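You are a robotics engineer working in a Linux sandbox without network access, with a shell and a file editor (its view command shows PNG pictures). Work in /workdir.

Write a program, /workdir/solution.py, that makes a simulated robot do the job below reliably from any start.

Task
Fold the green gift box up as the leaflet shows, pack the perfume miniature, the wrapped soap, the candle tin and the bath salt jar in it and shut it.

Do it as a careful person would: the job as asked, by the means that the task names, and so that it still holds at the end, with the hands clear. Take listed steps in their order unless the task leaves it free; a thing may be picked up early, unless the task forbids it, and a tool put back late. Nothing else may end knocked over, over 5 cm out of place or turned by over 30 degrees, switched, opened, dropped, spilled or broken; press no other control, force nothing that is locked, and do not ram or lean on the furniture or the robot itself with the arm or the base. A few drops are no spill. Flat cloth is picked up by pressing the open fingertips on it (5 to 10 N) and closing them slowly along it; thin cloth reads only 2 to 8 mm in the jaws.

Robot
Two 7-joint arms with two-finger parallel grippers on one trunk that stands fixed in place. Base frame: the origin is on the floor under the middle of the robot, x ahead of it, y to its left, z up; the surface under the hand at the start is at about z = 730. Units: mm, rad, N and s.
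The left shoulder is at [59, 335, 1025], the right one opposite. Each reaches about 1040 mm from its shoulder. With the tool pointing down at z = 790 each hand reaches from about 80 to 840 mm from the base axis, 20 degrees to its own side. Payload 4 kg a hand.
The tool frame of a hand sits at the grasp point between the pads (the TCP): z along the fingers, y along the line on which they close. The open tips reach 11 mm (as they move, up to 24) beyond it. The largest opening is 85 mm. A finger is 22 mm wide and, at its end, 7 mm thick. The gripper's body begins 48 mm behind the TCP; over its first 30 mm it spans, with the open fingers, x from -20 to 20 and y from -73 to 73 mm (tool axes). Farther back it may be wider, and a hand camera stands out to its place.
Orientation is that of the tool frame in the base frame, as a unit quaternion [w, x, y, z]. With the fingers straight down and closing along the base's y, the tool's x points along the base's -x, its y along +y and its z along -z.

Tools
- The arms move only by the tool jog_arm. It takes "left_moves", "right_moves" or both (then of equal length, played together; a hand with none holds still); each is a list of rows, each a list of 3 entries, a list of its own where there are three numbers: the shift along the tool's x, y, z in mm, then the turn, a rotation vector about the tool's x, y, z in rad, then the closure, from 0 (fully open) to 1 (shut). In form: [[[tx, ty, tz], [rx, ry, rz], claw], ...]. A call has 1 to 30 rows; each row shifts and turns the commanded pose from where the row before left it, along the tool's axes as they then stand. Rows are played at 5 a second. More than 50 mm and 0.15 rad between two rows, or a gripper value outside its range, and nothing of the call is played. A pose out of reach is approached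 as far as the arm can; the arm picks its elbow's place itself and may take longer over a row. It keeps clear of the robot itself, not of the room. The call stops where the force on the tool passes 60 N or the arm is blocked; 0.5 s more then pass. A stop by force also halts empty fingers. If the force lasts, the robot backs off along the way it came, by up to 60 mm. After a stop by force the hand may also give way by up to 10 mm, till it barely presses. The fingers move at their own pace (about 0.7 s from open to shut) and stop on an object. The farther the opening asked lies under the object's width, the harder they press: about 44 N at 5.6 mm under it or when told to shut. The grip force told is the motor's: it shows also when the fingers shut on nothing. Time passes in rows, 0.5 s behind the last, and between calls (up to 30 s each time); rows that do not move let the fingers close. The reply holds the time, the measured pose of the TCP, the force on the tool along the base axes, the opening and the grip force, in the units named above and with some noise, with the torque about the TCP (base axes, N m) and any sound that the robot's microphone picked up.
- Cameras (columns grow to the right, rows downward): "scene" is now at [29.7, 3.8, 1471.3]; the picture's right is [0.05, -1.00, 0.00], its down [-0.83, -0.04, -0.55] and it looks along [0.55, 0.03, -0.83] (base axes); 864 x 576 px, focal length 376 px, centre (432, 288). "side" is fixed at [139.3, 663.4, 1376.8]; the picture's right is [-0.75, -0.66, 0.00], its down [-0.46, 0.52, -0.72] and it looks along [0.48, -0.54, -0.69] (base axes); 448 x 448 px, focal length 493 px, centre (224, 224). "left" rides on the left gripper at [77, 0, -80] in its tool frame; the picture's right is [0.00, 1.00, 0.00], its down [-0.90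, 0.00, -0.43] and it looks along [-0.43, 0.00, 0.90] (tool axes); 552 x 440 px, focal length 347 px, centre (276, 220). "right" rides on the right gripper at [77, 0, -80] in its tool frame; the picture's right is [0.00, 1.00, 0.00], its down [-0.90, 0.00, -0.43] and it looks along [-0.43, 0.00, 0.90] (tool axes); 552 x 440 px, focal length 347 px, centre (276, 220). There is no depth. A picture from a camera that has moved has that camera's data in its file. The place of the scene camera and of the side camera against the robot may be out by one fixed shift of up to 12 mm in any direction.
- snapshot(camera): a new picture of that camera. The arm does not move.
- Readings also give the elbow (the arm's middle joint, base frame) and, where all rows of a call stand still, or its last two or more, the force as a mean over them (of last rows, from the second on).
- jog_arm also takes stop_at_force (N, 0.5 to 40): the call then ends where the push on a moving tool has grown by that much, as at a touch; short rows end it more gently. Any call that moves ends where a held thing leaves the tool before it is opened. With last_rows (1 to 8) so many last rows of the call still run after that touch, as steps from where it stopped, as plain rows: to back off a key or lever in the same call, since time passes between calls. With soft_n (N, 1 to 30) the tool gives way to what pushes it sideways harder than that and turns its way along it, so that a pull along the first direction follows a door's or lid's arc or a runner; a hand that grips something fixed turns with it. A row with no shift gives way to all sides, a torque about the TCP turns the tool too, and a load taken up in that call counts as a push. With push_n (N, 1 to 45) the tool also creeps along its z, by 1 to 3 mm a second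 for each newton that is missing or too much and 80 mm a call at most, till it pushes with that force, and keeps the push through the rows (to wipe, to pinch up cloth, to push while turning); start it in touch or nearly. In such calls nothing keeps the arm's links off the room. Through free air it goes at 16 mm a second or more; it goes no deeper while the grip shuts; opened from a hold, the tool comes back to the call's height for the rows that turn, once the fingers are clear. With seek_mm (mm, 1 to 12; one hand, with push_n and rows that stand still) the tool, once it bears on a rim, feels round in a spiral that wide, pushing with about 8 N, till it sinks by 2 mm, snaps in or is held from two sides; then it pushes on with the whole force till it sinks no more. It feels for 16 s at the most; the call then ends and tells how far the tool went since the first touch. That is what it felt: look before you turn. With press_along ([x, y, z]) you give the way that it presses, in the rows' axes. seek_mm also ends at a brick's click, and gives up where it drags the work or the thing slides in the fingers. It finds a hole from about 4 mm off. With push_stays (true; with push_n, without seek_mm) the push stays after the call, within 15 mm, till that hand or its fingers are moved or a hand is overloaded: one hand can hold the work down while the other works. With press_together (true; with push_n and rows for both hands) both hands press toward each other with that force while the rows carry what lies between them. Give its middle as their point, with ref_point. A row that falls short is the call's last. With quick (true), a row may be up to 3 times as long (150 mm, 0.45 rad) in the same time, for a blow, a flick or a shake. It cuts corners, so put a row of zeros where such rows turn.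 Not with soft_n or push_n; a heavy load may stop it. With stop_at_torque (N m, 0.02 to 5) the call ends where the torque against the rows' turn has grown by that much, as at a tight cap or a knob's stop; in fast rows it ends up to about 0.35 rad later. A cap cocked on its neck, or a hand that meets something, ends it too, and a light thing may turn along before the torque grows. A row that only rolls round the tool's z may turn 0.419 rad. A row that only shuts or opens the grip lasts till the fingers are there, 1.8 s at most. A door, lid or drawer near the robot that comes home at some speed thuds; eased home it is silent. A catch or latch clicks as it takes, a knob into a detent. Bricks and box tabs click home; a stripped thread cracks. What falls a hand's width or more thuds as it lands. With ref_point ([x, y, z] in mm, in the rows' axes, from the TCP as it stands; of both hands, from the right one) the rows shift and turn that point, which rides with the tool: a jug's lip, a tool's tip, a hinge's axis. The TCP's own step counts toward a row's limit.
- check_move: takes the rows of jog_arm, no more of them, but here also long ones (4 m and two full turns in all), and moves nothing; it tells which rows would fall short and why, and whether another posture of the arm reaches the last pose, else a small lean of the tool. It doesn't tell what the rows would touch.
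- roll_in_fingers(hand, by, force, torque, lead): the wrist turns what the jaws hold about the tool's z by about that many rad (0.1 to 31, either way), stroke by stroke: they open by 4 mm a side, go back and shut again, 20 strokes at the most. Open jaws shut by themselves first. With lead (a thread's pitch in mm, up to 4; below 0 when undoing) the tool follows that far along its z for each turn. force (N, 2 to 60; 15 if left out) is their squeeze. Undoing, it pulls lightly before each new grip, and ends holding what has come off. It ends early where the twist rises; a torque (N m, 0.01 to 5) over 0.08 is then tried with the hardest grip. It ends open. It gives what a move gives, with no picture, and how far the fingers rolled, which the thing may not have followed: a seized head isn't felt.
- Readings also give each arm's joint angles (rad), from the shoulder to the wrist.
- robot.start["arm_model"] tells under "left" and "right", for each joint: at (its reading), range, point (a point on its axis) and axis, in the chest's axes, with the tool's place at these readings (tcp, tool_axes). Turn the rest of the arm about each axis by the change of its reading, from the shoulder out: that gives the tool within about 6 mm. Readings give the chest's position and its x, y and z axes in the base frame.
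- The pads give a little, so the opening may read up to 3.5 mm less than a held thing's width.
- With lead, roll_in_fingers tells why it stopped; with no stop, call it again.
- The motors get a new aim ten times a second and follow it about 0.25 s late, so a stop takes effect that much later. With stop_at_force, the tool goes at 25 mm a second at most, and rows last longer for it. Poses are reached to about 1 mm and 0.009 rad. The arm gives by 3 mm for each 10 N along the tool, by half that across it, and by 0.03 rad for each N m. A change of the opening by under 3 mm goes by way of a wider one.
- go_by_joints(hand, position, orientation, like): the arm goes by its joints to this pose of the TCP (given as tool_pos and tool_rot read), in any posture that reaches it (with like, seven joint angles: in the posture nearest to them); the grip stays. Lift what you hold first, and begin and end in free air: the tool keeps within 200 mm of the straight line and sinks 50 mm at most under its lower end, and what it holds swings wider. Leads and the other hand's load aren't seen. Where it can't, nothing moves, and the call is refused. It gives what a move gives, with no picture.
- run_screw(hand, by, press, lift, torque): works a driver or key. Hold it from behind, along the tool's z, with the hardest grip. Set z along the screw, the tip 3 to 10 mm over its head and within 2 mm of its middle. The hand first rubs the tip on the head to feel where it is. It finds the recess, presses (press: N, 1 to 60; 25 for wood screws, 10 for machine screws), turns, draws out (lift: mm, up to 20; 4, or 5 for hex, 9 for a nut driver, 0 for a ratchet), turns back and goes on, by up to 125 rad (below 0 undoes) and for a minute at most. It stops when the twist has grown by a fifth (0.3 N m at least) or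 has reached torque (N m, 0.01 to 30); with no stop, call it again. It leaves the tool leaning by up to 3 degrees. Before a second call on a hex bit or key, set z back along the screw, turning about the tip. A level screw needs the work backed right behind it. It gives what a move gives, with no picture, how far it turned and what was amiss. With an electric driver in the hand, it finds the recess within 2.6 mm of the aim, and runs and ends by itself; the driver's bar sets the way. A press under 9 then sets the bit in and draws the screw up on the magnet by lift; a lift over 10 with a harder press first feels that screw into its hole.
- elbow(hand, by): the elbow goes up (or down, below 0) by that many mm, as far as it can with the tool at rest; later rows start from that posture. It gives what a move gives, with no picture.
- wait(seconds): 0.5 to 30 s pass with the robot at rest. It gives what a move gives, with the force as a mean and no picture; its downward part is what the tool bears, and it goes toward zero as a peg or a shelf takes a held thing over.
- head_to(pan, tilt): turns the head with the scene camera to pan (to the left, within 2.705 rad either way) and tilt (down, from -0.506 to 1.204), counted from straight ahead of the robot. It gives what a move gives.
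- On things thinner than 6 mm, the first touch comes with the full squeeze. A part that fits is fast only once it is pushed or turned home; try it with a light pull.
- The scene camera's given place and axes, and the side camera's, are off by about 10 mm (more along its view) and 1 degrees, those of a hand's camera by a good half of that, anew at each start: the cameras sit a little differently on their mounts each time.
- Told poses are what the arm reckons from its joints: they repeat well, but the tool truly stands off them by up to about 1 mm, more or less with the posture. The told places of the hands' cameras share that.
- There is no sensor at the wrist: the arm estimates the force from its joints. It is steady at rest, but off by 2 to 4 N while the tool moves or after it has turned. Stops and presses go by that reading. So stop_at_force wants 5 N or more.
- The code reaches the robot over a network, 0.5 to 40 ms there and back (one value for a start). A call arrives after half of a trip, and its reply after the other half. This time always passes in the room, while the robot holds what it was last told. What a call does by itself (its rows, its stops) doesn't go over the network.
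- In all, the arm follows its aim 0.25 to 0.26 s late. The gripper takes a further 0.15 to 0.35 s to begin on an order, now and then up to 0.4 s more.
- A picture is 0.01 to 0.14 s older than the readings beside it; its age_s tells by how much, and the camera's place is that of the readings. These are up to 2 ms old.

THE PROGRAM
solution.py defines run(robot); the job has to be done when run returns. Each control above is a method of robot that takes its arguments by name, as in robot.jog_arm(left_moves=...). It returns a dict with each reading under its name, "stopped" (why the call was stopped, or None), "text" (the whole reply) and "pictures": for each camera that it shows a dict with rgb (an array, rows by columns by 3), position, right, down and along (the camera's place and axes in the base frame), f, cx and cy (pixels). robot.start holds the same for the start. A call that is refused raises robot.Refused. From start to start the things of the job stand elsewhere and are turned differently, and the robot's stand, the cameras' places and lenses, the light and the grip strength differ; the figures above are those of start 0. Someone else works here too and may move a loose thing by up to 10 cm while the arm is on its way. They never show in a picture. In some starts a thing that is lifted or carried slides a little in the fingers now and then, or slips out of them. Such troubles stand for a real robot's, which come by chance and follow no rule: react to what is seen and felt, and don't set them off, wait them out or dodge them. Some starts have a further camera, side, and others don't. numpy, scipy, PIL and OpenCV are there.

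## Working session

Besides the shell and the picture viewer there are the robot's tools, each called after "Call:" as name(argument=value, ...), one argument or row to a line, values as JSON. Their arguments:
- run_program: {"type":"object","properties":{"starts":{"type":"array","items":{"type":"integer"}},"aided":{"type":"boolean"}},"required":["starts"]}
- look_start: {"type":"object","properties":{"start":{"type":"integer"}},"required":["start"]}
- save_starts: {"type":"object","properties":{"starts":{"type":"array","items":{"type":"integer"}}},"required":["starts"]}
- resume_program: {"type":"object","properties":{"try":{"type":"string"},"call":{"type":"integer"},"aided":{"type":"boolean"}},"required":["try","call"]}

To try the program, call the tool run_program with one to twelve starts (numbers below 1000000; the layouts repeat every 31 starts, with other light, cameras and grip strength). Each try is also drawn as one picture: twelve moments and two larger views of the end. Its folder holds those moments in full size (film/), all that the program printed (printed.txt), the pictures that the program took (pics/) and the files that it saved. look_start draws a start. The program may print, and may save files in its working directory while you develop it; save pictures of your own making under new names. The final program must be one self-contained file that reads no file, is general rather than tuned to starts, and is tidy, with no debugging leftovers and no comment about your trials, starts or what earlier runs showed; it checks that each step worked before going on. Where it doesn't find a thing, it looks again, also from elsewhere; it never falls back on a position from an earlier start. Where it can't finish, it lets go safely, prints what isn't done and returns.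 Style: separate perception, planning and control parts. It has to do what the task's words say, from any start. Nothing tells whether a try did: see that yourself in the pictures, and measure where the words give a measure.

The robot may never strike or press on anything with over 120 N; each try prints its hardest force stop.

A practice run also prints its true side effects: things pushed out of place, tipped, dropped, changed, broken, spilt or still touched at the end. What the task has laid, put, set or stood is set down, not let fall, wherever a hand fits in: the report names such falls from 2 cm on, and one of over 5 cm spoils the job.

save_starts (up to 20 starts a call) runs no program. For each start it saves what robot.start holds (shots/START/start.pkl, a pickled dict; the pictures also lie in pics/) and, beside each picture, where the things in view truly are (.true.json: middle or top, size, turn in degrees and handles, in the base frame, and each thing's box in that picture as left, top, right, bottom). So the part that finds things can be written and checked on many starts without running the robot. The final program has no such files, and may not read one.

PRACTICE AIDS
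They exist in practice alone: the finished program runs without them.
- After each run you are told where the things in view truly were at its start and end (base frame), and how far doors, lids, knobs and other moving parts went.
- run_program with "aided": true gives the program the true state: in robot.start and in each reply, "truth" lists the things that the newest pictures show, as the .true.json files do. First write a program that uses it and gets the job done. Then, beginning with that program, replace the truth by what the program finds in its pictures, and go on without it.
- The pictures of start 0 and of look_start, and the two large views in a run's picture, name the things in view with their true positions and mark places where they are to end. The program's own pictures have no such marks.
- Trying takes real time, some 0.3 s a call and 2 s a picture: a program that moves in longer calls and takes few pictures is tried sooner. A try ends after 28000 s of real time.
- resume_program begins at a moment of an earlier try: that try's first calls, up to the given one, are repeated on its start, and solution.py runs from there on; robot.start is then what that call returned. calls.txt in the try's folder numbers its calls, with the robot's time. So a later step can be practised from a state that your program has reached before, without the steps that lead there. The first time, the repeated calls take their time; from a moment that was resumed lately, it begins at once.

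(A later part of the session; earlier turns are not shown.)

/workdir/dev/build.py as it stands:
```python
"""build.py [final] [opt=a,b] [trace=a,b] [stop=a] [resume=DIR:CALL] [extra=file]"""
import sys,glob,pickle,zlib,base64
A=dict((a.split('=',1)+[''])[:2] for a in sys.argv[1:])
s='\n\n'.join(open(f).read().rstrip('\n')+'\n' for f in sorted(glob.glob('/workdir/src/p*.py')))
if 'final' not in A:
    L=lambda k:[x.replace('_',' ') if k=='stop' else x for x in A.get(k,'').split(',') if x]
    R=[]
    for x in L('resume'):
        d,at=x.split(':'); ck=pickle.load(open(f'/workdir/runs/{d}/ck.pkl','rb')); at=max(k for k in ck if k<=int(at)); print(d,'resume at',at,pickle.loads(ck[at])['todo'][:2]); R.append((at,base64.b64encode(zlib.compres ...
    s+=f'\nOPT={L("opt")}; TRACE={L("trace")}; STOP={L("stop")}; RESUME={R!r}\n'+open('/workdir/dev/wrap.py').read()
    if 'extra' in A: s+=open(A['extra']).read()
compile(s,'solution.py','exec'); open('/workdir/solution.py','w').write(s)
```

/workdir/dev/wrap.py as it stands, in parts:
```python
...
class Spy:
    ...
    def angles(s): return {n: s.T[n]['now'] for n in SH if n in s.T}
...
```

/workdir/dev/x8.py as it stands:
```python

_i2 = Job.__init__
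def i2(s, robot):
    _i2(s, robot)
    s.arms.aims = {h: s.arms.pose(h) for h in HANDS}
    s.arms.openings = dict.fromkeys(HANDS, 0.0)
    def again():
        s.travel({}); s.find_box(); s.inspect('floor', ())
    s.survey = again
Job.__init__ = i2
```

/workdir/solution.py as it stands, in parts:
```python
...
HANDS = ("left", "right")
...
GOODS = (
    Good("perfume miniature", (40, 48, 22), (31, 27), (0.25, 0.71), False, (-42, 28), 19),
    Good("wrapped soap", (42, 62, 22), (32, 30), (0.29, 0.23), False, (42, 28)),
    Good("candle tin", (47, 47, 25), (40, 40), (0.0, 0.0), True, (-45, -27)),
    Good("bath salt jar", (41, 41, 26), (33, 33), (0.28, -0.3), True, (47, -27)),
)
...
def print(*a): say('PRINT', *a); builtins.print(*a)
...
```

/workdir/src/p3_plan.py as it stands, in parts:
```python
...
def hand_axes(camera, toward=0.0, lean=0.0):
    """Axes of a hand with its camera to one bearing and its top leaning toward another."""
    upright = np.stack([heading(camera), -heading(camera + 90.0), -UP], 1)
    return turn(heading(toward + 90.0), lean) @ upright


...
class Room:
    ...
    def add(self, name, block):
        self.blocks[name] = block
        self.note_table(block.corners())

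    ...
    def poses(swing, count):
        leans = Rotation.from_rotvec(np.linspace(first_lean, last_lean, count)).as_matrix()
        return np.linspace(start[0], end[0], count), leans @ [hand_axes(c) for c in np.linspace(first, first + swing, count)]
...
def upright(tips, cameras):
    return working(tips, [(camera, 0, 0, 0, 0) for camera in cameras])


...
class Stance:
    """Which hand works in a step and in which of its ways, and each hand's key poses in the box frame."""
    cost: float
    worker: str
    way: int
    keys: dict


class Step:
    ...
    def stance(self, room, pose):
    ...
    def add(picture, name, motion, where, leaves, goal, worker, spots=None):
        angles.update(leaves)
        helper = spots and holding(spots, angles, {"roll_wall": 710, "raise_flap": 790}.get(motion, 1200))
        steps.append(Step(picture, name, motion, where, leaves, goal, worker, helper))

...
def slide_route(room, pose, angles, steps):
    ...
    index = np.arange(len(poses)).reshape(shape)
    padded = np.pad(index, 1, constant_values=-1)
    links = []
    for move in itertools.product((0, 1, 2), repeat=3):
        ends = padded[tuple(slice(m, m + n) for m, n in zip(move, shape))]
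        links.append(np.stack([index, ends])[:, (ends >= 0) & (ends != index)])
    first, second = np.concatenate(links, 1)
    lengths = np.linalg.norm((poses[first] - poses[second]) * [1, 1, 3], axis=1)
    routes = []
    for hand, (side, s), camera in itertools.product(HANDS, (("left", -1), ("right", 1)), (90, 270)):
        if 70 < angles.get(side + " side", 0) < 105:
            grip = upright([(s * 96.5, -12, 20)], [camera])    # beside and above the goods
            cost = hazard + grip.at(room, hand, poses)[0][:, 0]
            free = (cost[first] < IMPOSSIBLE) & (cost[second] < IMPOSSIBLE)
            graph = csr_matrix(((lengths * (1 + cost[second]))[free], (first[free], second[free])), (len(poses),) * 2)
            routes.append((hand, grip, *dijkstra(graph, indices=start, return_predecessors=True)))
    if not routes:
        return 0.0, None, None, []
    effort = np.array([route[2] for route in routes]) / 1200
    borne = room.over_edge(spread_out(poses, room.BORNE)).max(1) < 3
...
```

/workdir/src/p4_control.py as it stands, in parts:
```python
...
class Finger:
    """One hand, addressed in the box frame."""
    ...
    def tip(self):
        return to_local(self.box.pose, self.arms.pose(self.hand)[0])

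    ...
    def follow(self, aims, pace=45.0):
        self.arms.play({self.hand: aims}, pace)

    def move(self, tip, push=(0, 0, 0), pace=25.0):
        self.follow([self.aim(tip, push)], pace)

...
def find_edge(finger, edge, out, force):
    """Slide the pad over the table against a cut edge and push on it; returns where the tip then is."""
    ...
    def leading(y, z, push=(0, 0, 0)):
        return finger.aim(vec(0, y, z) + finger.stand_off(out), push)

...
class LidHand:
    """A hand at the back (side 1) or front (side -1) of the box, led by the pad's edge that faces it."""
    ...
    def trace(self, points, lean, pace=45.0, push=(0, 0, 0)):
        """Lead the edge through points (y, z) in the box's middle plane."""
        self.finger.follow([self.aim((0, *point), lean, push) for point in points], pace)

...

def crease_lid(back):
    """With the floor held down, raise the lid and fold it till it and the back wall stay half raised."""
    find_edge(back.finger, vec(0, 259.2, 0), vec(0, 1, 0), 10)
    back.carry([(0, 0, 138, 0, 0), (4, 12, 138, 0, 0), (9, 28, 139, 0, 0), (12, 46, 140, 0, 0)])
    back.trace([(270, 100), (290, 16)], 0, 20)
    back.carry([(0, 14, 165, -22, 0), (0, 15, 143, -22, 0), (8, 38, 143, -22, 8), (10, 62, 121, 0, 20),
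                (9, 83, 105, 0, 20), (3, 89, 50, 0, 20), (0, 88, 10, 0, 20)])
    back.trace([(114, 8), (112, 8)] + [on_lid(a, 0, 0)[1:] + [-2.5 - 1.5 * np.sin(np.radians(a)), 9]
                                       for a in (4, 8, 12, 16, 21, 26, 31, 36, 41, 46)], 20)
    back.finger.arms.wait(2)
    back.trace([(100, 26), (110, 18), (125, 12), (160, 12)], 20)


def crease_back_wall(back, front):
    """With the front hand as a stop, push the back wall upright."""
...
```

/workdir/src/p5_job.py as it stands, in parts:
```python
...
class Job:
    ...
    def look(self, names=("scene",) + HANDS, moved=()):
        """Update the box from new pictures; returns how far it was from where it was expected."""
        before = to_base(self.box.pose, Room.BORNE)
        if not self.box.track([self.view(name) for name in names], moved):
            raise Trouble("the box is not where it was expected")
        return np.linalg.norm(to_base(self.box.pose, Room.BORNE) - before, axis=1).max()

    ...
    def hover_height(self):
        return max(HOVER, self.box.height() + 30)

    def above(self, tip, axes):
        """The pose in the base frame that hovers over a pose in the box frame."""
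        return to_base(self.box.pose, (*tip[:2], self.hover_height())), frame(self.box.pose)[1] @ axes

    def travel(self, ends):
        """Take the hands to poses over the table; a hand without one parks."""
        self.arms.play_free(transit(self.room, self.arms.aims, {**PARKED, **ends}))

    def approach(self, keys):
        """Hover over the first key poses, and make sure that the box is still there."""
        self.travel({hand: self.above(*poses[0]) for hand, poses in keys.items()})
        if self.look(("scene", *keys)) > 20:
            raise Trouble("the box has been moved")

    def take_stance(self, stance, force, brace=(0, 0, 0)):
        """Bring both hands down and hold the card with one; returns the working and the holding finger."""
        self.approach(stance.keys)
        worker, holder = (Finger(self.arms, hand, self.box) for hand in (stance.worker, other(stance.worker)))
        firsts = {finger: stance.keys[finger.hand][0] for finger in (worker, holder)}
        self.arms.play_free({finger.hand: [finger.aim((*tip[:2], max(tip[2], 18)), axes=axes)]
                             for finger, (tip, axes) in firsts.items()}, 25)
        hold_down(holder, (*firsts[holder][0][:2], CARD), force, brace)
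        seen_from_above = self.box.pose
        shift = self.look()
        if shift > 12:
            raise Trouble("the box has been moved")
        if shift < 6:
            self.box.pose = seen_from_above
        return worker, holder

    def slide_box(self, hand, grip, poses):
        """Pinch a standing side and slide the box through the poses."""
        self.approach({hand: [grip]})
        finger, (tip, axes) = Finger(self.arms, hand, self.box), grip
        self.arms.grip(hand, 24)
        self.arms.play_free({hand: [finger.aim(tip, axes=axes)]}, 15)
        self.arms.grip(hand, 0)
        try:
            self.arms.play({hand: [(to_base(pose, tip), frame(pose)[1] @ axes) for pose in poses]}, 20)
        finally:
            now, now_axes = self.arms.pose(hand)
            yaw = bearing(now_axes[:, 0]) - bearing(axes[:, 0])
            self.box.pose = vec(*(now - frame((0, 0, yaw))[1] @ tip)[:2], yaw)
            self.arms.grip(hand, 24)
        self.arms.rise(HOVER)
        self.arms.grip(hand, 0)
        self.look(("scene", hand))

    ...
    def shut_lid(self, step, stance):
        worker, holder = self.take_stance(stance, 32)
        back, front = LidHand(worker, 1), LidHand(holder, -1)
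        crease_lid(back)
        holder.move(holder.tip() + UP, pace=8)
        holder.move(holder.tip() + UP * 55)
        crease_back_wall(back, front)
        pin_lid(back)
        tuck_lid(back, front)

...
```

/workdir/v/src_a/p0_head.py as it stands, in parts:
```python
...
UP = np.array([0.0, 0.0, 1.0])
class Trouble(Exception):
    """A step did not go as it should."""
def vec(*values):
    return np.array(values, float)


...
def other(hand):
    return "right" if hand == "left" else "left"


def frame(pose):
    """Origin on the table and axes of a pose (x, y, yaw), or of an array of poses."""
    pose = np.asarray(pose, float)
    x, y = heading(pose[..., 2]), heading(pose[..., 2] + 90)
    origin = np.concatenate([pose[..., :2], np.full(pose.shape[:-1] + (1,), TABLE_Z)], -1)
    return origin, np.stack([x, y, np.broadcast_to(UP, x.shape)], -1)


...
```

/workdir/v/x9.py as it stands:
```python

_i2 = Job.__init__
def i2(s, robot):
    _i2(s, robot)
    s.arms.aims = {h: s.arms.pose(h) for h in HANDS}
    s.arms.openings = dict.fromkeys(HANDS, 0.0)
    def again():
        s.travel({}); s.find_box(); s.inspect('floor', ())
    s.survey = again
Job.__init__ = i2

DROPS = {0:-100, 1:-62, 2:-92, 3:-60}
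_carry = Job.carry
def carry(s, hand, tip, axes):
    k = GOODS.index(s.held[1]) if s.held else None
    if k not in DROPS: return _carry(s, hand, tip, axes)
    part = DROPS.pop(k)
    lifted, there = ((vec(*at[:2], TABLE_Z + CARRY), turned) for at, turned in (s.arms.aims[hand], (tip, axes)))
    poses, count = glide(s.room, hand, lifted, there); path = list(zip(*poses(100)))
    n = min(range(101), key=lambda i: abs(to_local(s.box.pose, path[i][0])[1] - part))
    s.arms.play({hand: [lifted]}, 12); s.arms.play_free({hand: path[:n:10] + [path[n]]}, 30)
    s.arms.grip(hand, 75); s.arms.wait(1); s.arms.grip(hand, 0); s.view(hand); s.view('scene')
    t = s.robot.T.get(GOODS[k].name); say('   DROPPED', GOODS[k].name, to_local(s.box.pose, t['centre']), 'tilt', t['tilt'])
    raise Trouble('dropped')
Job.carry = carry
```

```bash
cd /workdir; cut -c1-200 runs/084_start1024/log.txt
```

```text
 #296 find_box
 #297 inspect floor
@304
#304 t430 GOODS cost 0.1 box [510, 53, -2]: r [-42, -27] cam0 lean0@-90
 #306 t433 perfume miniature
 #308 drag perfume miniature [ 21.7 -12.5   0. ] room -13
  drag       t446  |r 56.5,-273.7,30.4 F-0,-0,-7
   DROPPED perfume miniature [   3.1 -107.    32. ] tilt 37
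  !! #327 t463 dropped
  trouble    t463  |r -1.7,-98.9,62.8 F1,1,-1
@333
#333 t467 GOODS cost 0.1 box [509, 54, -2]: r [-42, -27] cam90 lean0@-90
   not seen perfume miniature
   not seen perfume miniature
   not seen perfume miniature
   not seen perfume miniature
   not seen perfume miniature
   seen perfume miniature [-1.5  1.9] 6 tilt 37
 #345 t483 perfume miniature
   not seen perfume miniature
   not seen perfume miniature
   not seen perfume miniature
   not seen perfume miniature
   not seen perfume miniature
   seen perfume miniature [-1.5  1.9] 6 tilt 37
   not seen perfume miniature
   not seen perfume miniature
   not seen perfume miniature
   not seen perfume miniature
   not seen perfume miniature
   seen perfume miniature [-1.5  1.9] 6 tilt 37
   not seen perfume miniature
   not seen perfume miniature
   not seen perfume miniature
   not seen perfume miniature
   not seen perfume miniature
   seen perfume miniature [-1.5  2.9] 6 tilt 37
   seen perfume miniature [-10.5   0.9] 12 tilt 37
 #383 drag perfume miniature [-12.5  21.7   0. ] room -17
  !! #387 t564 the pressing finger did not land where it should
  trouble    t564  |r -1.9,-98.1,28.8 F2,2,-18
  drag       t564  |r -1.9,-98.1,28.8 F2,2,-18
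@394
#394 t569 GOODS cost 0.3 box [510, 64, -2]: r [-42, -27] cam-90 lean0@-90
   not seen perfume miniature
   seen perfume miniature [0.5 0.8] -2 tilt 10
 #398 t574 perfume miniature
   seen perfume miniature [0.5 1.8] 1 tilt 10
 #417 t597 wrapped soap
   DROPPED wrapped soap [ 14.4 -42.5  24. ] tilt 90
  !! #429 t616 dropped
  trouble    t616  |r 20.4,-61.6,63.9 F-0,0,0
@435
#435 t620 GOODS cost 0.4 box [513, 74, -1]: r [-42, -27] cam180 lean0@-90
   not seen wrapped soap
   not seen wrapped soap
   not seen wrapped soap
   not seen wrapped soap
   not seen wrapped soap
   not seen wrapped soap
   not seen wrapped soap
   not seen wrapped soap
   not seen wrapped soap
  !! #453 t645 the wrapped soap cannot be found
  trouble    t645 
@459
#459 t650 GOODS cost 0.6 box [512, 75, -1]: l [-42, -27] cam0 lean0@-90
   not seen wrapped soap
   not seen wrapped soap
   not seen wrapped soap
   not seen wrapped soap
   not seen wrapped soap
   not seen wrapped soap
   not seen wrapped soap
  !! #473 t670 the wrapped soap cannot be found
  trouble    t670 
@479
#479 t676 GOODS cost 0.6 box [514, 76, -1]: l [-42, -27] cam90 lean0@-90
   not seen wrapped soap
   not seen wrapped soap
   not seen wrapped soap
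   not seen wrapped soap
   not seen wrapped soap
   not seen wrapped soap
   not seen wrapped soap
  !! #493 t696 the wrapped soap cannot be found
  trouble    t696 
@499
#499 t701 GOODS cost 0.6 box [515, 76, -1]: l [-42, -27] cam-90 lean0@-90
   not seen wrapped soap
   not seen wrapped soap
   not seen wrapped soap
   not seen wrapped soap
   not seen wrapped soap
   not seen wrapped soap
   not seen wrapped soap
  !! #513 t720 the wrapped soap cannot be found
  trouble    t720 
@519
#519 t725 GOODS cost 0.6 box [515, 76, -1]: r [-42, -27] cam0 lean0@-90
   not seen wrapped soap
   not seen wrapped soap
   not seen wrapped soap
   not seen wrapped soap
   not seen wrapped soap
   not seen wrapped soap
   not seen wrapped soap
  !! #533 t749 the wrapped soap cannot be found
  trouble    t749 
PRINT Giving up, since the wrapped soap cannot be found. Not done: goods, lid
END #536 t756 real 563 cpu 74 Ls92 Rs92 Rfe90 Lbe94 Rbe95 FW89 WT88 IW90 Lw97 Rw95 Fl52 todo ['goods', 'lid']
```

```bash
cd /workdir && cp -r src v/src_b && python3 - <<'EOF'
def sub(path, old, new):
    s=open(path).read(); assert s.count(old)==1,(path,old,s.count(old)); open(path,'w').write(s.replace(old,new))
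sub('src/p4_control.py','''def crease_lid(back):
    """With the floor held down, raise the lid and fold it till it and the back wall stay half raised."""
    find_edge(back.finger, vec(0, 259.2, 0), vec(0, 1, 0), 10)
    back.carry([(0, 0, 138, 0, 0), (4, 12, 138, 0, 0), (9, 28, 139, 0, 0), (12, 46, 140, 0, 0)])
    back.trace([(270, 100), (290, 16)], 0, 20)
''','''def lift_lid(back):
    """With the floor held down, lift the flat lid by its far edge, so that it stays off the table."""
    find_edge(back.finger, vec(0, 259.2, 0), vec(0, 1, 0), 10)
    back.carry([(0, 0, 138, 0, 0), (4, 12, 138, 0, 0), (9, 28, 139, 0, 0), (12, 46, 140, 0, 0)])
    back.trace([(270, 100), (290, 16)], 0, 20)


def crease_lid(back):
    """With the floor held down, get under the lid and fold it till it and the back wall stay half raised."""
''')
sub('src/p5_job.py','''        worker, holder = self.take_stance(stance, 32)
        back, front = LidHand(worker, 1), LidHand(holder, -1)
        crease_lid(back)
        holder.move(holder.tip() + UP, pace=8)
        holder.move(holder.tip() + UP * 55)
        crease_back_wall(back, front)
''','''        wall, lid = (self.box.angles.get(name, 0) for name in ("back wall", "lid"))
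        if wall < 15:
            worker, holder = self.take_stance(stance, 32)
            back, front = LidHand(worker, 1), LidHand(holder, -1)
            if wall + lid < 9:
                lift_lid(back)
            crease_lid(back)
            holder.move(holder.tip() + UP, pace=8)
            holder.move(holder.tip() + UP * 55)
        else:
            back, front = map(LidHand, self.approach(stance.keys), (1, -1))
            front.trace([(-130, self.hover_height()), (-130, 55)], 20)
            back.trace([(300, 16), (160, 12)], 20, 25)
        crease_back_wall(back, front)
''')
sub('src/p5_job.py','''        """Hover over the first key poses, and make sure that the box is still there."""
        self.travel({hand: self.above(*poses[0]) for hand, poses in keys.items()})
        if self.look(("scene", *keys)) > 20:
            raise Trouble("the box has been moved")
''','''        """Hover over the first key poses, and make sure that the box is still there; returns the fingers."""
        self.travel({hand: self.above(*poses[0]) for hand, poses in keys.items()})
        if self.look(("scene", *keys)) > 20:
            raise Trouble("the box has been moved")
        return [Finger(self.arms, hand, self.box) for hand in keys]
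''')
sub('src/p5_job.py','''        self.approach(stance.keys)
        worker, holder = (Finger(self.arms, hand, self.box) for hand in (stance.worker, other(stance.worker)))
''','''        worker, holder = self.approach(stance.keys)
''')
sub('src/p5_job.py','''        self.approach({hand: [grip]})
        finger, (tip, axes) = Finger(self.arms, hand, self.box), grip
''','''        (finger,), (tip, axes) = self.approach({hand: [grip]}), grip
''')
sub('src/p3_plan.py','''and each hand's key poses in the box frame."""''','''and the hands' key poses (box frame, worker first)."""''')
EOF
cat > dev/mkcut.sh <<'EOF'
#!/bin/bash
cat dev/x8.py > v/x9.py
cat >> v/x9.py <<E2

CUTS = $1
def cutter(name):
    f = globals()[name]
    def g(*a):
        f(*a)
        if CUTS and CUTS[0] == name: CUTS.pop(0); raise Trouble('cut after ' + name)
    globals()[name] = g
for _n in set(CUTS): cutter(_n)
TRIES = 7
E2
python3 dev/build.py opt=ck,goods trace=lift_lid,crease_lid,crease_back_wall,pin_lid,tuck_lid resume=081_start1024:296 extra=v/x9.py
EOF
chmod +x dev/mkcut.sh; dev/mkcut.sh "['lift_lid','crease_lid','crease_back_wall','pin_lid']"
```

```text
081_start1024 resume at 295 ['goods', 'lid']
```

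Call:
resume_program(
  try="080_start1024",
  call=298,
  aided=true,
)

```text
start 1024: the program ran to its end; ended at 863 s after 293 calls; force stops 0; side effects: none; picture: runs/085_start1024/film.png
truly, at the start (base frame, mm): green gift box middle [487.0, 192.0, 731.0], turned 47.0 degrees; perfume miniature middle [560.0, -215.0, 749.0], turned 176.0 degrees; green gift box inside top [486.0, 193.0, 733.0], turned 47.0 degrees; wrapped soap middle [477.0, -208.0, 749.0], turned 180.0 degrees; candle tin middle [568.0, -115.0, 750.0], turned 176.0 degrees; bath salt jar middle [484.0, -109.0, 751.0], turned 176.0 degrees; green gift box right side middle [567.0, 276.0, 731.0], turned to 0.0 degrees (shut 90.0, open 0.0); green gift box back wall middle [418.0, 257.0, 731.0], turned to -0.0 degrees (shut 90.0, open 0.0); green gift box front wall middle [557.0, 126.0, 731.0], turned to -0.0 degrees (shut 90.0, open 0.0); green gift box wall top middle [573.0, 111.0, 731.0], turned to -0.0 degrees (shut 90.0, open 0.0); green gift box right back ear middle [497.0, 341.0, 731.0], turned to 0.0 degrees (shut 90.0, open 0.0); goods board middle [522.0, -164.0, 734.0], turned 176.0 degrees; green gift box right front ear middle [637.0, 210.0, 731.0], turned to 0.0 degrees (shut 90.0, open 0.0); green gift box left side middle [408.0, 108.0, 731.0], turned to 0.0 degrees (shut 90.0, open 0.0); green gift box inner wall middle [589.0, 96.0, 731.0], turned to 0.0 degrees (shut 90.0, open 0.0); green gift box left back ear middle [339.0, 173.0, 731.0], turned to 0.0 degrees (shut 90.0, open 0.0)
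truly, at the end (base frame, mm): green gift box middle [511.0, 199.0, 731.0], turned -2.0 degrees; green gift box inside top [511.0, 200.0, 733.0], turned -2.0 degrees; candle tin middle [466.0, 175.0, 745.0], turned -99.0 degrees; bath salt jar middle [558.0, 169.0, 746.0], turned -96.0 degrees; green gift box left back ear middle [438.0, 273.0, 750.0], turned to 93.8 degrees (shut 90.0, open 0.0); green gift box left lid wing middle [421.0, 206.0, 752.0], turned to 96.8 degrees (shut 90.0, open 0.0); green gift box left side middle [415.0, 201.0, 751.0], turned to 89.7 degrees (shut 90.0, open 0.0); green gift box back wall middle [513.0, 276.0, 751.0], turned to 87.5 degrees (shut 90.0, open 0.0); green gift box lid middle [511.0, 205.0, 766.0], turned to 95.1 degrees (shut 90.0, open 0.0); green gift box right back ear middle [587.0, 268.0, 750.0], turned to 94.5 degrees (shut 90.0, open 0.0); green gift box wall top middle [509.0, 125.0, 770.0], turned to 88.8 degrees (shut 90.0, open 0.0); goods board middle [522.0, -164.0, 734.0], turned 176.0 degrees; green gift box lid flap middle [509.0, 133.0, 748.0], turned to 83.7 degrees (shut 90.0, open 0.0); green gift box front wall middle [509.0, 122.0, 751.0], turned to 89.2 degrees (shut 90.0, open 0.0); green gift box right lid wing middle [602.0, 201.0, 752.0], turned to 94.6 degrees (shut 90.0, open 0.0); green gift box right side middle [607.0, 196.0, 751.0], turned to 91.7 degrees (shut 90.0, open 0.0)
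truly, parts that move: green gift box right side turns from 90 (shut) to 0 (open) degrees: 0 at the start, 0 to 91.8 on the way, 91.7 at the end; green gift box back wall turns from 90 (shut) to 0 (open) degrees: -0 at the start, -0 to 91.2 on the way, 87.5 at the end; green gift box front wall turns from 90 (shut) to 0 (open) degrees: -0 at the start, -0 to 89.3 on the way, 89.2 at the end; green gift box wall top turns from 90 (shut) to 0 (open) degrees: -0 at the start, -0 to 88.8 on the way, 88.8 at the end; green gift box right back ear turns from 90 (shut) to 0 (open) degrees: 0 at the start, 0 to 101.1 on the way, 94.5 at the end; green gift box right front ear turns from 90 (shut) to 0 (open) degrees: 0 at the start, 0 to 89.5 on the way, 89.5 at the end; green gift box left side turns from 90 (shut) to 0 (open) degrees: 0 at the start, 0 to 91.5 on the way, 89.7 at the end; green gift box inner wall turns from 90 (shut) to 0 (open) degrees: 0 at the start, 0 to 90.5 on the way, 90.5 at the end
```

```bash
cd /workdir; cut -c1-200 runs/085_start1024/log.txt
```

```text
 #296 find_box
 #297 inspect floor
@304
#304 t431 GOODS cost 0.1 box [510, 53, -2]: r [-42, -27] cam0 lean0@-90
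 #306 t434 perfume miniature
 #308 drag perfume miniature [25.  0.  0.] room -14
 #335 t470 wrapped soap
    #341 stopped in row 5 (right hand): the held thing left the tool; the commanded pose is now the measured one
  !! #341 t481 stopped in row 5 (right hand): the held thing left the tool; the commanded pose is now the measured one
  trouble    t481  |r -21.7,-262.1,63.4 F0,0,0
@347
#347 t485 GOODS cost 0.1 box [512, 53, -2]: r [-42, -27] cam90 lean0@-90
 #349 t488 wrapped soap
 #368 t513 candle tin
 #384 t533 bath salt jar
@410
#410 t566 LID cost 0.9 box [507, 53, -3]: l [0, 300] cam90 lean0@-90; r [2, -22] cam-90 lean10@-90
  lift_lid   t586 BW0 Lid16 Lw97 Rw95 Fl52 |l 0.4,299.9,15.4 F-1,1,1 |r 2.8,-22.1,4.8 F-1,-0,-32
  !! #426 t586 cut after lift_lid
  trouble    t586 BW0 Lid16 Lw97 Rw95 Fl52 |l 0.4,299.9,15.4 F-1,1,1 |r 2.8,-22.1,4.8 F-1,-0,-32
  look9 slr  err [1.9 0.6 0.4] BW1/0 Lid14/16 Fl50/52 0.3s
 #432 inspect back wall
  look10 lsls  err [2.5 0.7 0.9] BW2/0 Lid13/16 Fl52/52 0.3s
@439
#439 t604 LID cost 1.2 box [511, 53, -2]: l [0, 300] cam90 lean0@-90; r [2, -22] cam-90 lean10@-90
  crease_lid t626 BW22 Lid46 Lw97 Rw95 Fl52 |l -0.2,169.6,8.7 F0,0,-1 |r 1.9,-21.9,4.8 F0,-0,-32
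  !! #453 t626 cut after crease_lid
  trouble    t626 BW22 Lid46 Lw97 Rw95 Fl52 |l -0.2,169.6,8.7 F0,0,-1 |r 1.9,-21.9,4.8 F0,-0,-32
  look13 slr  err [ 1.5 -0.1  0.6] BW21/20 Lid40/41 Fl52/52 3.1s
 #459 inspect back wall
  look14 lsls  err [ 1.8 -0.5  0.8] BW22/20 Lid39/41 Fl51/52 0.3s
@466
#466 t647 SLIDE left [510, 52, -2] -> [470, 192, 167]
#479 t671 LID cost 0.9 box [472, 189, 167]: r [0, 300] cam90 lean0@-90; l [2, -22] cam-90 lean10@-90
  crease_back_wall t694 BW50 Lid44 Lw97 Rw95 Fl52 |l 0.2,-87.6,7.1 F-0,0,-0 |r -0.8,129.8,21.9 F0,0,-1
  !! #491 t694 cut after crease_back_wall
  trouble    t694 BW50 Lid44 Lw97 Rw95 Fl52 |l 0.2,-87.6,7.1 F-0,0,-0 |r -0.8,129.8,21.9 F0,0,-1
  look18 slr  err [0.5 1.8 0.4] BW49/49 Lid44/44 Fl54/52 2.5s
 #496 inspect back wall
  look19 lsls  err [0.5 3.1 0.1] BW48/49 Lid45/44 Fl52/52 0.3s
@504
#504 t714 LID cost 1.3 box [471, 192, 168]: r [0, 300] cam90 lean0@-90; l [2, -22] cam-90 lean10@-90
  crease_back_wall t737 BW51 Lid44 Lw97 Rw95 Fl52 |l 0.4,-87.2,6.2 F0,-0,2 |r -2.7,130.6,21.2 F3,-0,0
  pin_lid    t743 BW91 Lid74 Lw97 Rw95 Fl52 |l 0.6,-87.7,6.0 F-0,0,2 |r -2.6,70.2,42.6 F3,-1,-23
  !! #518 t743 cut after pin_lid
  trouble    t743 BW91 Lid74 Lw97 Rw95 Fl52 |l 0.6,-87.7,6.0 F-0,0,2 |r -2.6,70.2,42.6 F3,-1,-23
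  look21 slr  err [0.5 1.3 0.7] BW51/52 Lid46/45 Fl56/52 0.2s
 #524 inspect back wall
  look22 lsls  err [0.2 3.  0.6] BW50/52 Lid46/45 Fl52/52 0.3s
@532
#532 t762 SLIDE left [471, 193, 168] -> [511, 193, -1]
  look24 sl  err [3.3 3.9 0.5]  0.1s
#545 t785 LID cost 1.1 box [514, 201, -1]: l [0, 300] cam90 lean0@-90; r [2, -22] cam-90 lean10@-90
  look25 slr LOST err [3.3 3.9 0.5] Lid46/32 0.6s
  !! #549 t791 the box is not where it was expected
  trouble    t791 BW50 Lid32 Lw97 Rw95 Fl47
  look26 slr  err [1.4 1.  0.7] BW37/50 Lid32/32 Fl47/47 0.2s
 #554 inspect back wall
  look27 lsls  err [2.  1.6 1.1] BW37/38 Lid33/32 Fl45/47 0.3s
@561
#561 t806 LID cost 1.5 box [512, 199, 0]: l [0, 300] cam90 lean0@-90; r [2, -22] cam-90 lean10@-90
  crease_back_wall t831 BW51 Lid44 Lw97 Rw95 Fl47 |l 0.6,130.8,21.0 F-1,-1,0 |r -0.1,-86.7,7.5 F-0,-1,-0
  pin_lid    t837 BW91 Lid75 Lw97 Rw95 Fl47 |l 1.7,70.7,42.1 F-2,-2,-22 |r -0.2,-87.3,7.4 F0,0,-1
  tuck_lid   t856 BW90 Lid92 Lw97 Rw95 Fl87 |l 1.4,69.4,40.2 F-2,-2,-24 |r -1.9,-51.3,35.5 F3,2,-8
  look29 slr  err [0.8 0.4 1. ] BW86/88 Lid95/95 Fl86/84 0.2s
END #588 t863 real 708 cpu 42 Ls90 Rs92 Lfe90 Rfe90 Lbe94 Rbe94 FW89 WT89 IW90 BW88 Lid95 Lw97 Rw95 Fl84 todo []
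```

```bash
cd /workdir && python3 - <<'EOF'
def sub(path, old, new):
    s=open(path).read(); assert s.count(old)==1,(path,old,s.count(old)); open(path,'w').write(s.replace(old,new))
sub('src/p3_plan.py','''    routes = []
    for hand, (side, s), camera in itertools.product(HANDS, (("left", -1), ("right", 1)), (90, 270)):
''','''    routes = []
    cameras = (90, 270) if angles.get("lid", 0) < 25 else (270,)    # the hand's camera keeps off a raised lid
    for hand, (side, s), camera in itertools.product(HANDS, (("left", -1), ("right", 1)), cameras):
''')
EOF
python3 dev/build.py final && python3 -m pyflakes solution.py 2>&1 | head; awk 'length>120 {print FILENAME": "FNR": "length": "$0}' src/*.py
python3 - <<'EOF'
import ast,re,collections
s=open('/workdir/solution.py').read(); t=ast.parse(s)
words=collections.Counter(re.findall(r'[A-Za-z_]\w*',s))
for n in ast.walk(t):
    if isinstance(n,(ast.FunctionDef,ast.ClassDef)) and words[n.name]<2 and not n.name.startswith('__'): print('unused',n.name)
    if isinstance(n,ast.Name) and isinstance(n.ctx,ast.Store) and words[n.id]<2: print('unused var',n.id)
    if isinstance(n,ast.FunctionDef):
        used={x.id for x in ast.walk(n) if isinstance(x,ast.Name) and isinstance(x.ctx,ast.Load)}
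        for a in n.args.args:
            if a.arg not in used and a.arg!='self': print('unused arg',n.name,a.arg)
        for x in ast.walk(n):
            if isinstance(x,ast.Name) and isinstance(x.ctx,ast.Store) and x.id not in used and x.id!='_': print('unused local',n.name,x.id)
print(len(s.splitlines()))
EOF
grep -n -E 'truth|open\(|pickle|imread|imwrite|print\(' solution.py
```

```text
python3.13: No module named pyflakes
src/p3_plan.py: 140: 125:         return np.linspace(start[0], end[0], count), leans @ [hand_axes(c) for c in np.linspace(first, first + swing, count)]
src/p3_plan.py: 318: 124:         add_flap(2, side + " side", (s * 96.5, 0), 90 - s * 90, 38.5, leaves, 83, [(-s * 5, 0), (-s * 30, 0), (-s * 52, 0)])
src/p3_plan.py: 332: 121:     add(6.5, "goods", "pack", (), {}, {}, upright([(x, y, 10) for x in (-42, 42) for y in (-27, 28)], range(0, 360, 90)))
src/p3_plan.py: 389: 121:         """A short shift that gives the fingers room, and takes the good neither into another thing nor off its level."""
src/p4_control.py: 305: 121:         finger.follow([leading(corners[0][1] - 22, corners[0][2] - 10)] + [leading(y, z - 8) for _, y, z in corners], 15)
src/p4_control.py: 306: 124:         finger.follow([leading(y, z) for y, z in ((-78, 36), (-76.5, 42), (-72, 42), (-69, 40), (-65, 37), (-48, 36))], 1.5)
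src/p4_control.py: 391: 128:     points = [(76.5 + 38 * np.cos(np.radians(a)) - 6, 1.5 + 38 * np.sin(np.radians(a)) - np.interp(a, [22, 45, 90], [7, 8, 12]))
src/p5_job.py: 40: 121:         poses = {hand: [viewpoint(self.room, hand, target, distance, turns) for turns in ([-90, -60, -30], [30, 60, 90])]
src/p5_job.py: 78: 121:         outlines = fit_box(views + [scene], self.box.pose, {}, cameras=[scene.camera], spans=(40, 25, 15, 8, 4, 3, 2))[2]
src/p5_job.py: 87: 122:             self.travel({hand: viewpoint(self.room, hand, to_base(self.box.pose, (0, 50, 0)), 330, [swing, swing * 0.8])})
src/p5_job.py: 89: 124:         self.box.pose = fit_box(views, self.box.pose, {}, cameras=[self.cameras[hand]], spans=(30, 20, 12, 8, 4, 2, 1.5))[0]
src/p5_job.py: 225: 121:         rivals = [find_good(view, rival, place, 8, self.level_at(place), 2.0)[0] for rival in GOODS if rival is not good]
src/p5_job.py: 354: 128:         doubtful = [panel for panel, least in goal.items() if panel in self.box.unseen or self.box.angles.get(panel, 0) < least]
unused arg roll_wall step
unused arg shut_lid step
unused arg pack step
1922
1913:                    print(f"Giving up, since {trouble}. Not done:", ", ".join(step.name for step in self.todo()))
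```

```bash
cd /workdir && cp solution.py v/before_fmt.py && python3 - <<'EOF'
def sub(path, old, new):
    s=open(path).read(); assert s.count(old)==1,(path,old,s.count(old)); open(path,'w').write(s.replace(old,new))
P,C,J='src/p3_plan.py','src/p4_control.py','src/p5_job.py'
sub(P,'''        return np.linspace(start[0], end[0], count), leans @ [hand_axes(c) for c in np.linspace(first, first + swing, count)]''',
'''        return (np.linspace(start[0], end[0], count),
                leans @ [hand_axes(c) for c in np.linspace(first, first + swing, count)])''')
sub(P,'''38.5, leaves, 83, [(-s * 5, 0), (-s * 30, 0), (-s * 52, 0)])''','''38.5, leaves, 83,
                 [(-s * 5, 0), (-s * 30, 0), (-s * 52, 0)])''')
sub(P,'''    add(6.5, "goods", "pack", (), {}, {}, upright(''','''    add(6.5, "goods", "pack", (), {}, {},
        upright(''')
sub(P,'''"""A short shift that gives the fingers room, and takes the good neither into another thing nor off its level."""''',
'''"""A short shift that gives the fingers room, and keeps the good on its level and off other things."""''')
sub(C,'''corners[0][2] - 10)] + [leading(y, z - 8) for _, y, z in corners], 15)''','''corners[0][2] - 10)]
                      + [leading(y, z - 8) for _, y, z in corners], 15)''')
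sub(C,'''        finger.follow([leading(y, z) for y, z in ((-78, 36),''','''        finger.follow([leading(y, z)
                       for y, z in ((-78, 36),''')
sub(C,''' - 6, 1.5 + 38 * np.sin(np.radians(a)) - np.interp(a, [22, 45, 90], [7, 8, 12]))''',''' - 6,
               1.5 + 38 * np.sin(np.radians(a)) - np.interp(a, [22, 45, 90], [7, 8, 12]))''')
sub(J,'''distance, turns) for turns in ([-90, -60, -30], [30, 60, 90])]
                 for hand in HANDS}''','''distance, turns)
                        for turns in ([-90, -60, -30], [30, 60, 90])] for hand in HANDS}''')
sub(J,'''cameras=[scene.camera], spans=''','''cameras=[scene.camera],
                           spans=''')
sub(J,'''(0, 50, 0)), 330, [swing''','''(0, 50, 0)), 330,
                                         [swing''')
sub(J,'''cameras=[self.cameras[hand]], spans=''','''cameras=[self.cameras[hand]],
                                spans=''')
sub(J,'''2.0)[0] for rival in GOODS if rival is not good]''','''2.0)[0]
                  for rival in GOODS if rival is not good]''')
sub(J,'''in goal.items() if panel in self.box.unseen''','''in goal.items()
                    if panel in self.box.unseen''')
EOF
python3 dev/build.py final && awk 'length>120' solution.py | wc -l && python3 - <<'EOF'
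import ast,difflib
a,b=(ast.unparse(ast.parse(open(f).read())).splitlines() for f in ('/workdir/v/before_fmt.py','/workdir/solution.py'))
print('\n'.join(l for l in difflib.unified_diff(a,b,lineterm='',n=0)))
EOF
cp solution.py v/final_b.py; grep -n '#' solution.py | grep -v '=====' | cut -c1-150; python3 -c "print([ (s,s%31) for s in [3100,3101,3110,3118,3119,3121,3122,3124,3125,3127,3128,3130]])"
```

```text
0
--- 
+++ 
@@ -866 +866 @@
-        """A short shift that gives the fingers room, and takes the good neither into another thing nor off its level."""
+        """A short shift that gives the fingers room, and keeps the good on its level and off other things."""
85:# Model. Box frame: origin on the table under the floor's middle, +y toward the lid.
123:ROLLING = FRONT_STRIP + ("back wall", "lid")    # hinges that fold in a chain
124:TABS = 2        # each clicks as it drops into its slot
125:ROLLED = 75.0   # the front wall stays steeper than this only when the inner wall is down behind it
211:# Colours as ((red - green) / red, (red - blue) / red) with the table taken as neutral.
219:    size: tuple     # width, length and height of the body
220:    label: tuple    # width and length of the cream label on top
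221:    colour: tuple   # of the top round the label
223:    slot: tuple     # its place in the box
224:    cap: float = 0  # how far a cap stands out at one end
240:LEAFLET_SLOPE = 0.7     # how far its face recedes for each mm of height
243:TIP = 24.0      # shut fingertips beyond the grasp point
244:WRIST = 309.5   # wrist's middle behind the grasp point
245:CAMERA_PLACE, CAMERA_VIEW = vec(77, 0, -80 - TIP), vec(-0.43, 0, 0.9)     # from the shut fingertips
260:# Perception
269:        self.mount = np.zeros(6)    # shift (mm) and turn (degrees) in the camera's own axes
444:        if not any(good.colour):    # in strong light bare metal and label look alike
626:# Planning. A hand's pose is the place of its shut fingertips and its axes.
888:        self.misses = {hand: np.zeros(len(worker.costs)) for hand in HANDS}     # how often each way has failed
1068:    cameras = (90, 270) if angles.get("lid", 0) < 25 else (270,)    # the hand's camera keeps off a raised lid
1071:            grip = upright([(s * 96.5, -12, 20)], [camera])    # beside and above the goods
1091:# Control
1094:JOINT_GIVE = vec(1.0, 1.0, 1.0, 1.0, 1.6, 1.6, 1.6) * 1e-6     # rad per N mm
1095:HAND_GIVE = vec(0.22, 0.22, 0.32)                               # mm per N along the tool's axes
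1110:        self.is_cramped = False     # an arm has come to its limits, or to the other arm
1300:    if sunk > 2.8:  # the finger is past the table's edge, and has to get over it first
1422:        if finger.arms.clicks >= TABS or finger.tip()[1] < -66:     # home, or the box is sliding
1510:# The job
1514:CARRY = 63.0        # height of carrying fingertips: a good that slides down in them still clears the walls
1527:        self.places = {}        # where each good was last seen
1528:        self.laid = set()       # the goods that a hand has set down in the box
1529:        self.packed = set()     # those of them that were last seen in their places
1530:        self.held = None        # a hand, the good that it has closed on, and its pose then
1532:    # ---- looking
1611:    # ---- moving
1663:    # ---- the steps
1722:    # ---- the goods
1833:    # ---- the order of things
[(3100, 0), (3101, 1), (3110, 10), (3118, 18), (3119, 19), (3121, 21), (3122, 22), (3124, 24), (3125, 25), (3127, 27), (3128, 28), (3130, 30)]
```

Call:
run_program(
  starts=[3100,3101,3110,3118,3119,3121,3122,3124,3125,3127,3128,3130],
)

```text
start 3100: the program ran to its end; ended at 603 s after 424 calls; force stops 0; side effects: none; picture: runs/086_start3100/film.png
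truly, at the start (base frame, mm): green gift box middle [542.0, 140.0, 731.0], turned 79.0 degrees; perfume miniature middle [445.0, -125.0, 749.0], turned 51.0 degrees; green gift box inside top [540.0, 141.0, 733.0], turned 79.0 degrees; wrapped soap middle [498.0, -61.0, 749.0], turned 55.0 degrees; candle tin middle [522.0, -189.0, 750.0], turned 51.0 degrees; bath salt jar middle [576.0, -124.0, 751.0], turned 51.0 degrees; goods board middle [509.0, -123.0, 734.0], turned 51.0 degrees; green gift box right back ear middle [470.0, 271.0, 731.0], turned to 0.0 degrees (shut 90.0, open 0.0); green gift box back wall middle [448.0, 158.0, 731.0], turned to -0.0 degrees (shut 90.0, open 0.0); green gift box right side middle [564.0, 254.0, 731.0], turned to 0.0 degrees (shut 90.0, open 0.0); green gift box right lid wing middle [376.0, 280.0, 731.0], turned to 0.0 degrees (shut 90.0, open 0.0); green gift box lid middle [359.0, 176.0, 731.0], turned to 0.0 degrees (shut 90.0, open 0.0); green gift box right front ear middle [658.0, 235.0, 731.0], turned to 0.0 degrees (shut 90.0, open 0.0); green gift box front wall middle [636.0, 122.0, 731.0], turned to -0.0 degrees (shut 90.0, open 0.0); green gift box left back ear middle [427.0, 45.0, 731.0], turned to 0.0 degrees (shut 90.0, open 0.0); green gift box wall top middle [658.0, 118.0, 731.0], turned to -0.0 degrees (shut 90.0, open 0.0)
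truly, at the end (base frame, mm): green gift box middle [522.0, 203.0, 731.0], turned 8.0 degrees; perfume miniature middle [471.0, 223.0, 744.0], turned 98.0 degrees; green gift box inside top [522.0, 205.0, 733.0], turned 8.0 degrees; wrapped soap middle [559.0, 235.0, 744.0], turned 98.0 degrees; candle tin middle [482.0, 171.0, 745.0], turned 148.0 degrees; bath salt jar middle [571.0, 183.0, 746.0], turned -32.0 degrees; green gift box left back ear middle [438.0, 265.0, 750.0], turned to 90.9 degrees (shut 90.0, open 0.0); green gift box back wall middle [510.0, 280.0, 751.0], turned to 87.0 degrees (shut 90.0, open 0.0); green gift box left lid wing middle [432.0, 195.0, 752.0], turned to 95.9 degrees (shut 90.0, open 0.0); green gift box left side middle [427.0, 189.0, 751.0], turned to 91.2 degrees (shut 90.0, open 0.0); green gift box lid middle [521.0, 210.0, 766.0], turned to 95.5 degrees (shut 90.0, open 0.0); green gift box right back ear middle [585.0, 287.0, 750.0], turned to 90.5 degrees (shut 90.0, open 0.0); green gift box left front ear middle [461.0, 120.0, 750.0], turned to 89.5 degrees (shut 90.0, open 0.0); green gift box wall top middle [533.0, 131.0, 769.0], turned to 90.7 degrees (shut 90.0, open 0.0); green gift box right lid wing middle [611.0, 222.0, 752.0], turned to 95.3 degrees (shut 90.0, open 0.0); green gift box lid flap middle [531.0, 138.0, 748.0], turned to 81.7 degrees (shut 90.0, open 0.0)
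truly, parts that move: green gift box right back ear turns from 90 (shut) to 0 (open) degrees: 0 at the start, -77.3 to 164.2 on the way, 90.5 at the end; green gift box back wall turns from 90 (shut) to 0 (open) degrees: -0 at the start, -0.2 to 91 on the way, 87 at the end; green gift box right side turns from 90 (shut) to 0 (open) degrees: 0 at the start, 0 to 160.2 on the way, 90.2 at the end; green gift box right lid wing turns from 90 (shut) to 0 (open) degrees: 0 at the start, 0 to 168.9 on the way, 95.3 at the end; green gift box lid turns from 90 (shut) to 0 (open) degrees: 0 at the start, -0.2 to 95.5 on the way, 95.5 at the end; green gift box right front ear turns from 90 (shut) to 0 (open) degrees: 0 at the start, -77.4 to 156.4 on the way, 89.5 at the end; green gift box front wall turns from 90 (shut) to 0 (open) degrees: -0 at the start, -0 to 90.8 on the way, 89.3 at the end; green gift box left back ear turns from 90 (shut) to 0 (open) degrees: 0 at the start, -77.5 to 164.2 on the way, 90.9 at the end

start 3101: the program ran to its end; ended at 626 s after 448 calls; force stops 0; side effects: none; picture: runs/086_start3101/film.png
truly, at the start (base frame, mm): green gift box middle [487.0, 192.0, 731.0], turned 47.0 degrees; perfume miniature middle [560.0, -215.0, 749.0], turned 176.0 degrees; green gift box inside top [486.0, 193.0, 733.0], turned 47.0 degrees; wrapped soap middle [476.0, -208.0, 749.0], turned 180.0 degrees; candle tin middle [568.0, -115.0, 750.0], turned 176.0 degrees; bath salt jar middle [484.0, -109.0, 751.0], turned 176.0 degrees; green gift box front wall middle [557.0, 126.0, 731.0], turned to -0.0 degrees (shut 90.0, open 0.0); goods board middle [522.0, -164.0, 734.0], turned 176.0 degrees; green gift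 box right side middle [567.0, 276.0, 731.0], turned to 0.0 degrees (shut 90.0, open 0.0); green gift box wall top middle [573.0, 111.0, 731.0], turned to -0.0 degrees (shut 90.0, open 0.0); green gift box back wall middle [418.0, 257.0, 731.0], turned to -0.0 degrees (shut 90.0, open 0.0); green gift box inner wall middle [589.0, 96.0, 731.0], turned to 0.0 degrees (shut 90.0, open 0.0); green gift box right front ear middle [637.0, 209.0, 731.0], turned to 0.0 degrees (shut 90.0, open 0.0); green gift box left side middle [408.0, 107.0, 731.0], turned to 0.0 degrees (shut 90.0, open 0.0); green gift box right back ear middle [497.0, 341.0, 731.0], turned to 0.0 degrees (shut 90.0, open 0.0); green gift box left front ear middle [479.0, 41.0, 731.0], turned to 0.0 degrees (shut 90.0, open 0.0)
truly, at the end (base frame, mm): green gift box middle [523.0, 58.0, 731.0], turned 2.0 degrees; perfume miniature middle [491.0, 84.0, 744.0], turned -88.0 degrees; green gift box inside top [523.0, 60.0, 733.0], turned 2.0 degrees; wrapped soap middle [565.0, 85.0, 744.0], turned -89.0 degrees; candle tin middle [479.0, 28.0, 745.0], turned -93.0 degrees; bath salt jar middle [572.0, 33.0, 746.0], turned 86.0 degrees; green gift box left back ear middle [446.0, 129.0, 750.0], turned to 90.0 degrees (shut 90.0, open 0.0); goods board middle [522.0, -164.0, 734.0], turned 176.0 degrees; green gift box back wall middle [521.0, 135.0, 751.0], turned to 87.0 degrees (shut 90.0, open 0.0); green gift box left lid wing middle [432.0, 60.0, 752.0], turned to 95.4 degrees (shut 90.0, open 0.0); green gift box left side middle [427.0, 55.0, 751.0], turned to 90.8 degrees (shut 90.0, open 0.0); green gift box right back ear middle [595.0, 133.0, 750.0], turned to 90.3 degrees (shut 90.0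, open 0.0); green gift box lid middle [523.0, 65.0, 766.0], turned to 95.7 degrees (shut 90.0, open 0.0)
truly, parts that move: green gift box front wall turns from 90 (shut) to 0 (open) degrees: -0 at the start, -0 to 90.5 on the way, 89.2 at the end; green gift box right side turns from 90 (shut) to 0 (open) degrees: 0 at the start, 0 to 160.4 on the way, 91.7 at the end; green gift box wall top turns from 90 (shut) to 0 (open) degrees: -0 at the start, -0 to 98.8 on the way, 86.2 at the end; green gift box back wall turns from 90 (shut) to 0 (open) degrees: -0 at the start, -0.2 to 91.1 on the way, 87 at the end; green gift box inner wall turns from 90 (shut) to 0 (open) degrees: 0 at the start, 0 to 109.2 on the way, 92.7 at the end; green gift box right front ear turns from 90 (shut) to 0 (open) degrees: 0 at the start, -78.3 to 157.1 on the way, 89.5 at the end; green gift box left side turns from 90 (shut) to 0 (open) degrees: 0 at the start, 0 to 160.1 on the way, 90.8 at the end; green gift box right back ear turns from 90 (shut) to 0 (open) degrees: 0 at the start, -78.2 to 164.2 on the way, 90.3 at the end

start 3110: the program ran to its end; ended at 665 s after 461 calls; force stops 0; side effects: none; picture: runs/086_start3110/film.png
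truly, at the start (base frame, mm): green gift box middle [514.0, 169.0, 731.0], turned -16.0 degrees; perfume miniature middle [479.0, -116.0, 749.0], turned 4.0 degrees; green gift box inside top [514.0, 170.0, 733.0], turned -16.0 degrees; wrapped soap middle [563.0, -110.0, 749.0], turned 8.0 degrees; candle tin middle [486.0, -216.0, 750.0], turned 4.0 degrees; bath salt jar middle [570.0, -210.0, 751.0], turned 4.0 degrees; goods board middle [524.0, -161.0, 734.0], turned 4.0 degrees; green gift box back wall middle [541.0, 261.0, 731.0], turned to -0.0 degrees (shut 90.0, open 0.0); green gift box left side middle [403.0, 201.0, 731.0], turned to 0.0 degrees (shut 90.0, open 0.0); green gift box front wall middle [487.0, 77.0, 731.0], turned to -0.0 degrees (shut 90.0, open 0.0); green gift box left back ear middle [430.0, 292.0, 731.0], turned to 0.0 degrees (shut 90.0, open 0.0); green gift box right side middle [625.0, 136.0, 731.0], turned to 0.0 degrees (shut 90.0, open 0.0); green gift box wall top middle [481.0, 55.0, 731.0], turned to -0.0 degrees (shut 90.0, open 0.0); green gift box right back ear middle [651.0, 228.0, 731.0], turned to 0.0 degrees (shut 90.0, open 0.0); green gift box left front ear middle [376.0, 108.0, 731.0], turned to 0.0 degrees (shut 90.0, open 0.0); green gift box inner wall middle [475.0, 34.0, 731.0], turned to 0.0 degrees (shut 90.0, open 0.0)
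truly, at the end (base frame, mm): green gift box middle [514.0, 194.0, 731.0], turned 7.0 degrees; perfume miniature middle [460.0, 215.0, 744.0], turned 97.0 degrees; green gift box inside top [514.0, 196.0, 733.0], turned 7.0 degrees; wrapped soap middle [550.0, 226.0, 744.0], turned 96.0 degrees; candle tin middle [474.0, 160.0, 745.0], turned 101.0 degrees; bath salt jar middle [564.0, 172.0, 746.0], turned 105.0 degrees; green gift box left back ear middle [432.0, 258.0, 750.0], turned to 91.9 degrees (shut 90.0, open 0.0); green gift box back wall middle [505.0, 271.0, 751.0], turned to 87.1 degrees (shut 90.0, open 0.0); green gift box left lid wing middle [424.0, 189.0, 752.0], turned to 97.4 degrees (shut 90.0, open 0.0); green gift box left side middle [419.0, 183.0, 751.0], turned to 91.7 degrees (shut 90.0, open 0.0); green gift box lid middle [513.0, 201.0, 766.0], turned to 95.5 degrees (shut 90.0, open 0.0); green gift box left front ear middle [451.0, 113.0, 750.0], turned to 89.5 degrees (shut 90.0, open 0.0); goods board middle [524.0, -161.0, 734.0], turned 4.0 degrees; green gift box wall top middle [523.0, 121.0, 770.0], turned to 87.8 degrees (shut 90.0, open 0.0); green gift box right lid wing middle [604.0, 210.0, 752.0], turned to 92.4 degrees (shut 90.0, open 0.0); green gift box lid flap middle [522.0, 130.0, 748.0], turned to 83.9 degrees (shut 90.0, open 0.0)
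truly, parts that move: green gift box back wall turns from 90 (shut) to 0 (open) degrees: -0 at the start, -0.2 to 90.9 on the way, 87.1 at the end; green gift box left side turns from 90 (shut) to 0 (open) degrees: 0 at the start, 0 to 160.5 on the way, 91.7 at the end; green gift box front wall turns from 90 (shut) to 0 (open) degrees: -0 at the start, -0 to 90.8 on the way, 89.2 at the end; green gift box left back ear turns from 90 (shut) to 0 (open) degrees: 0 at the start, -78.4 to 164.2 on the way, 91.9 at the end; green gift box right side turns from 90 (shut) to 0 (open) degrees: 0 at the start, 0 to 160.6 on the way, 89.6 at the end; green gift box wall top turns from 90 (shut) to 0 (open) degrees: -0 at the start, -0 to 99 on the way, 87.8 at the end; green gift box right back ear turns from 90 (shut) to 0 (open) degrees: 0 at the start, -78.8 to 161.3 on the way, 91.1 at the end; green gift box left front ear turns from 90 (shut) to 0 (open) degrees: 0 at the start, -78.5 to 158.7 on the way, 89.5 at the end

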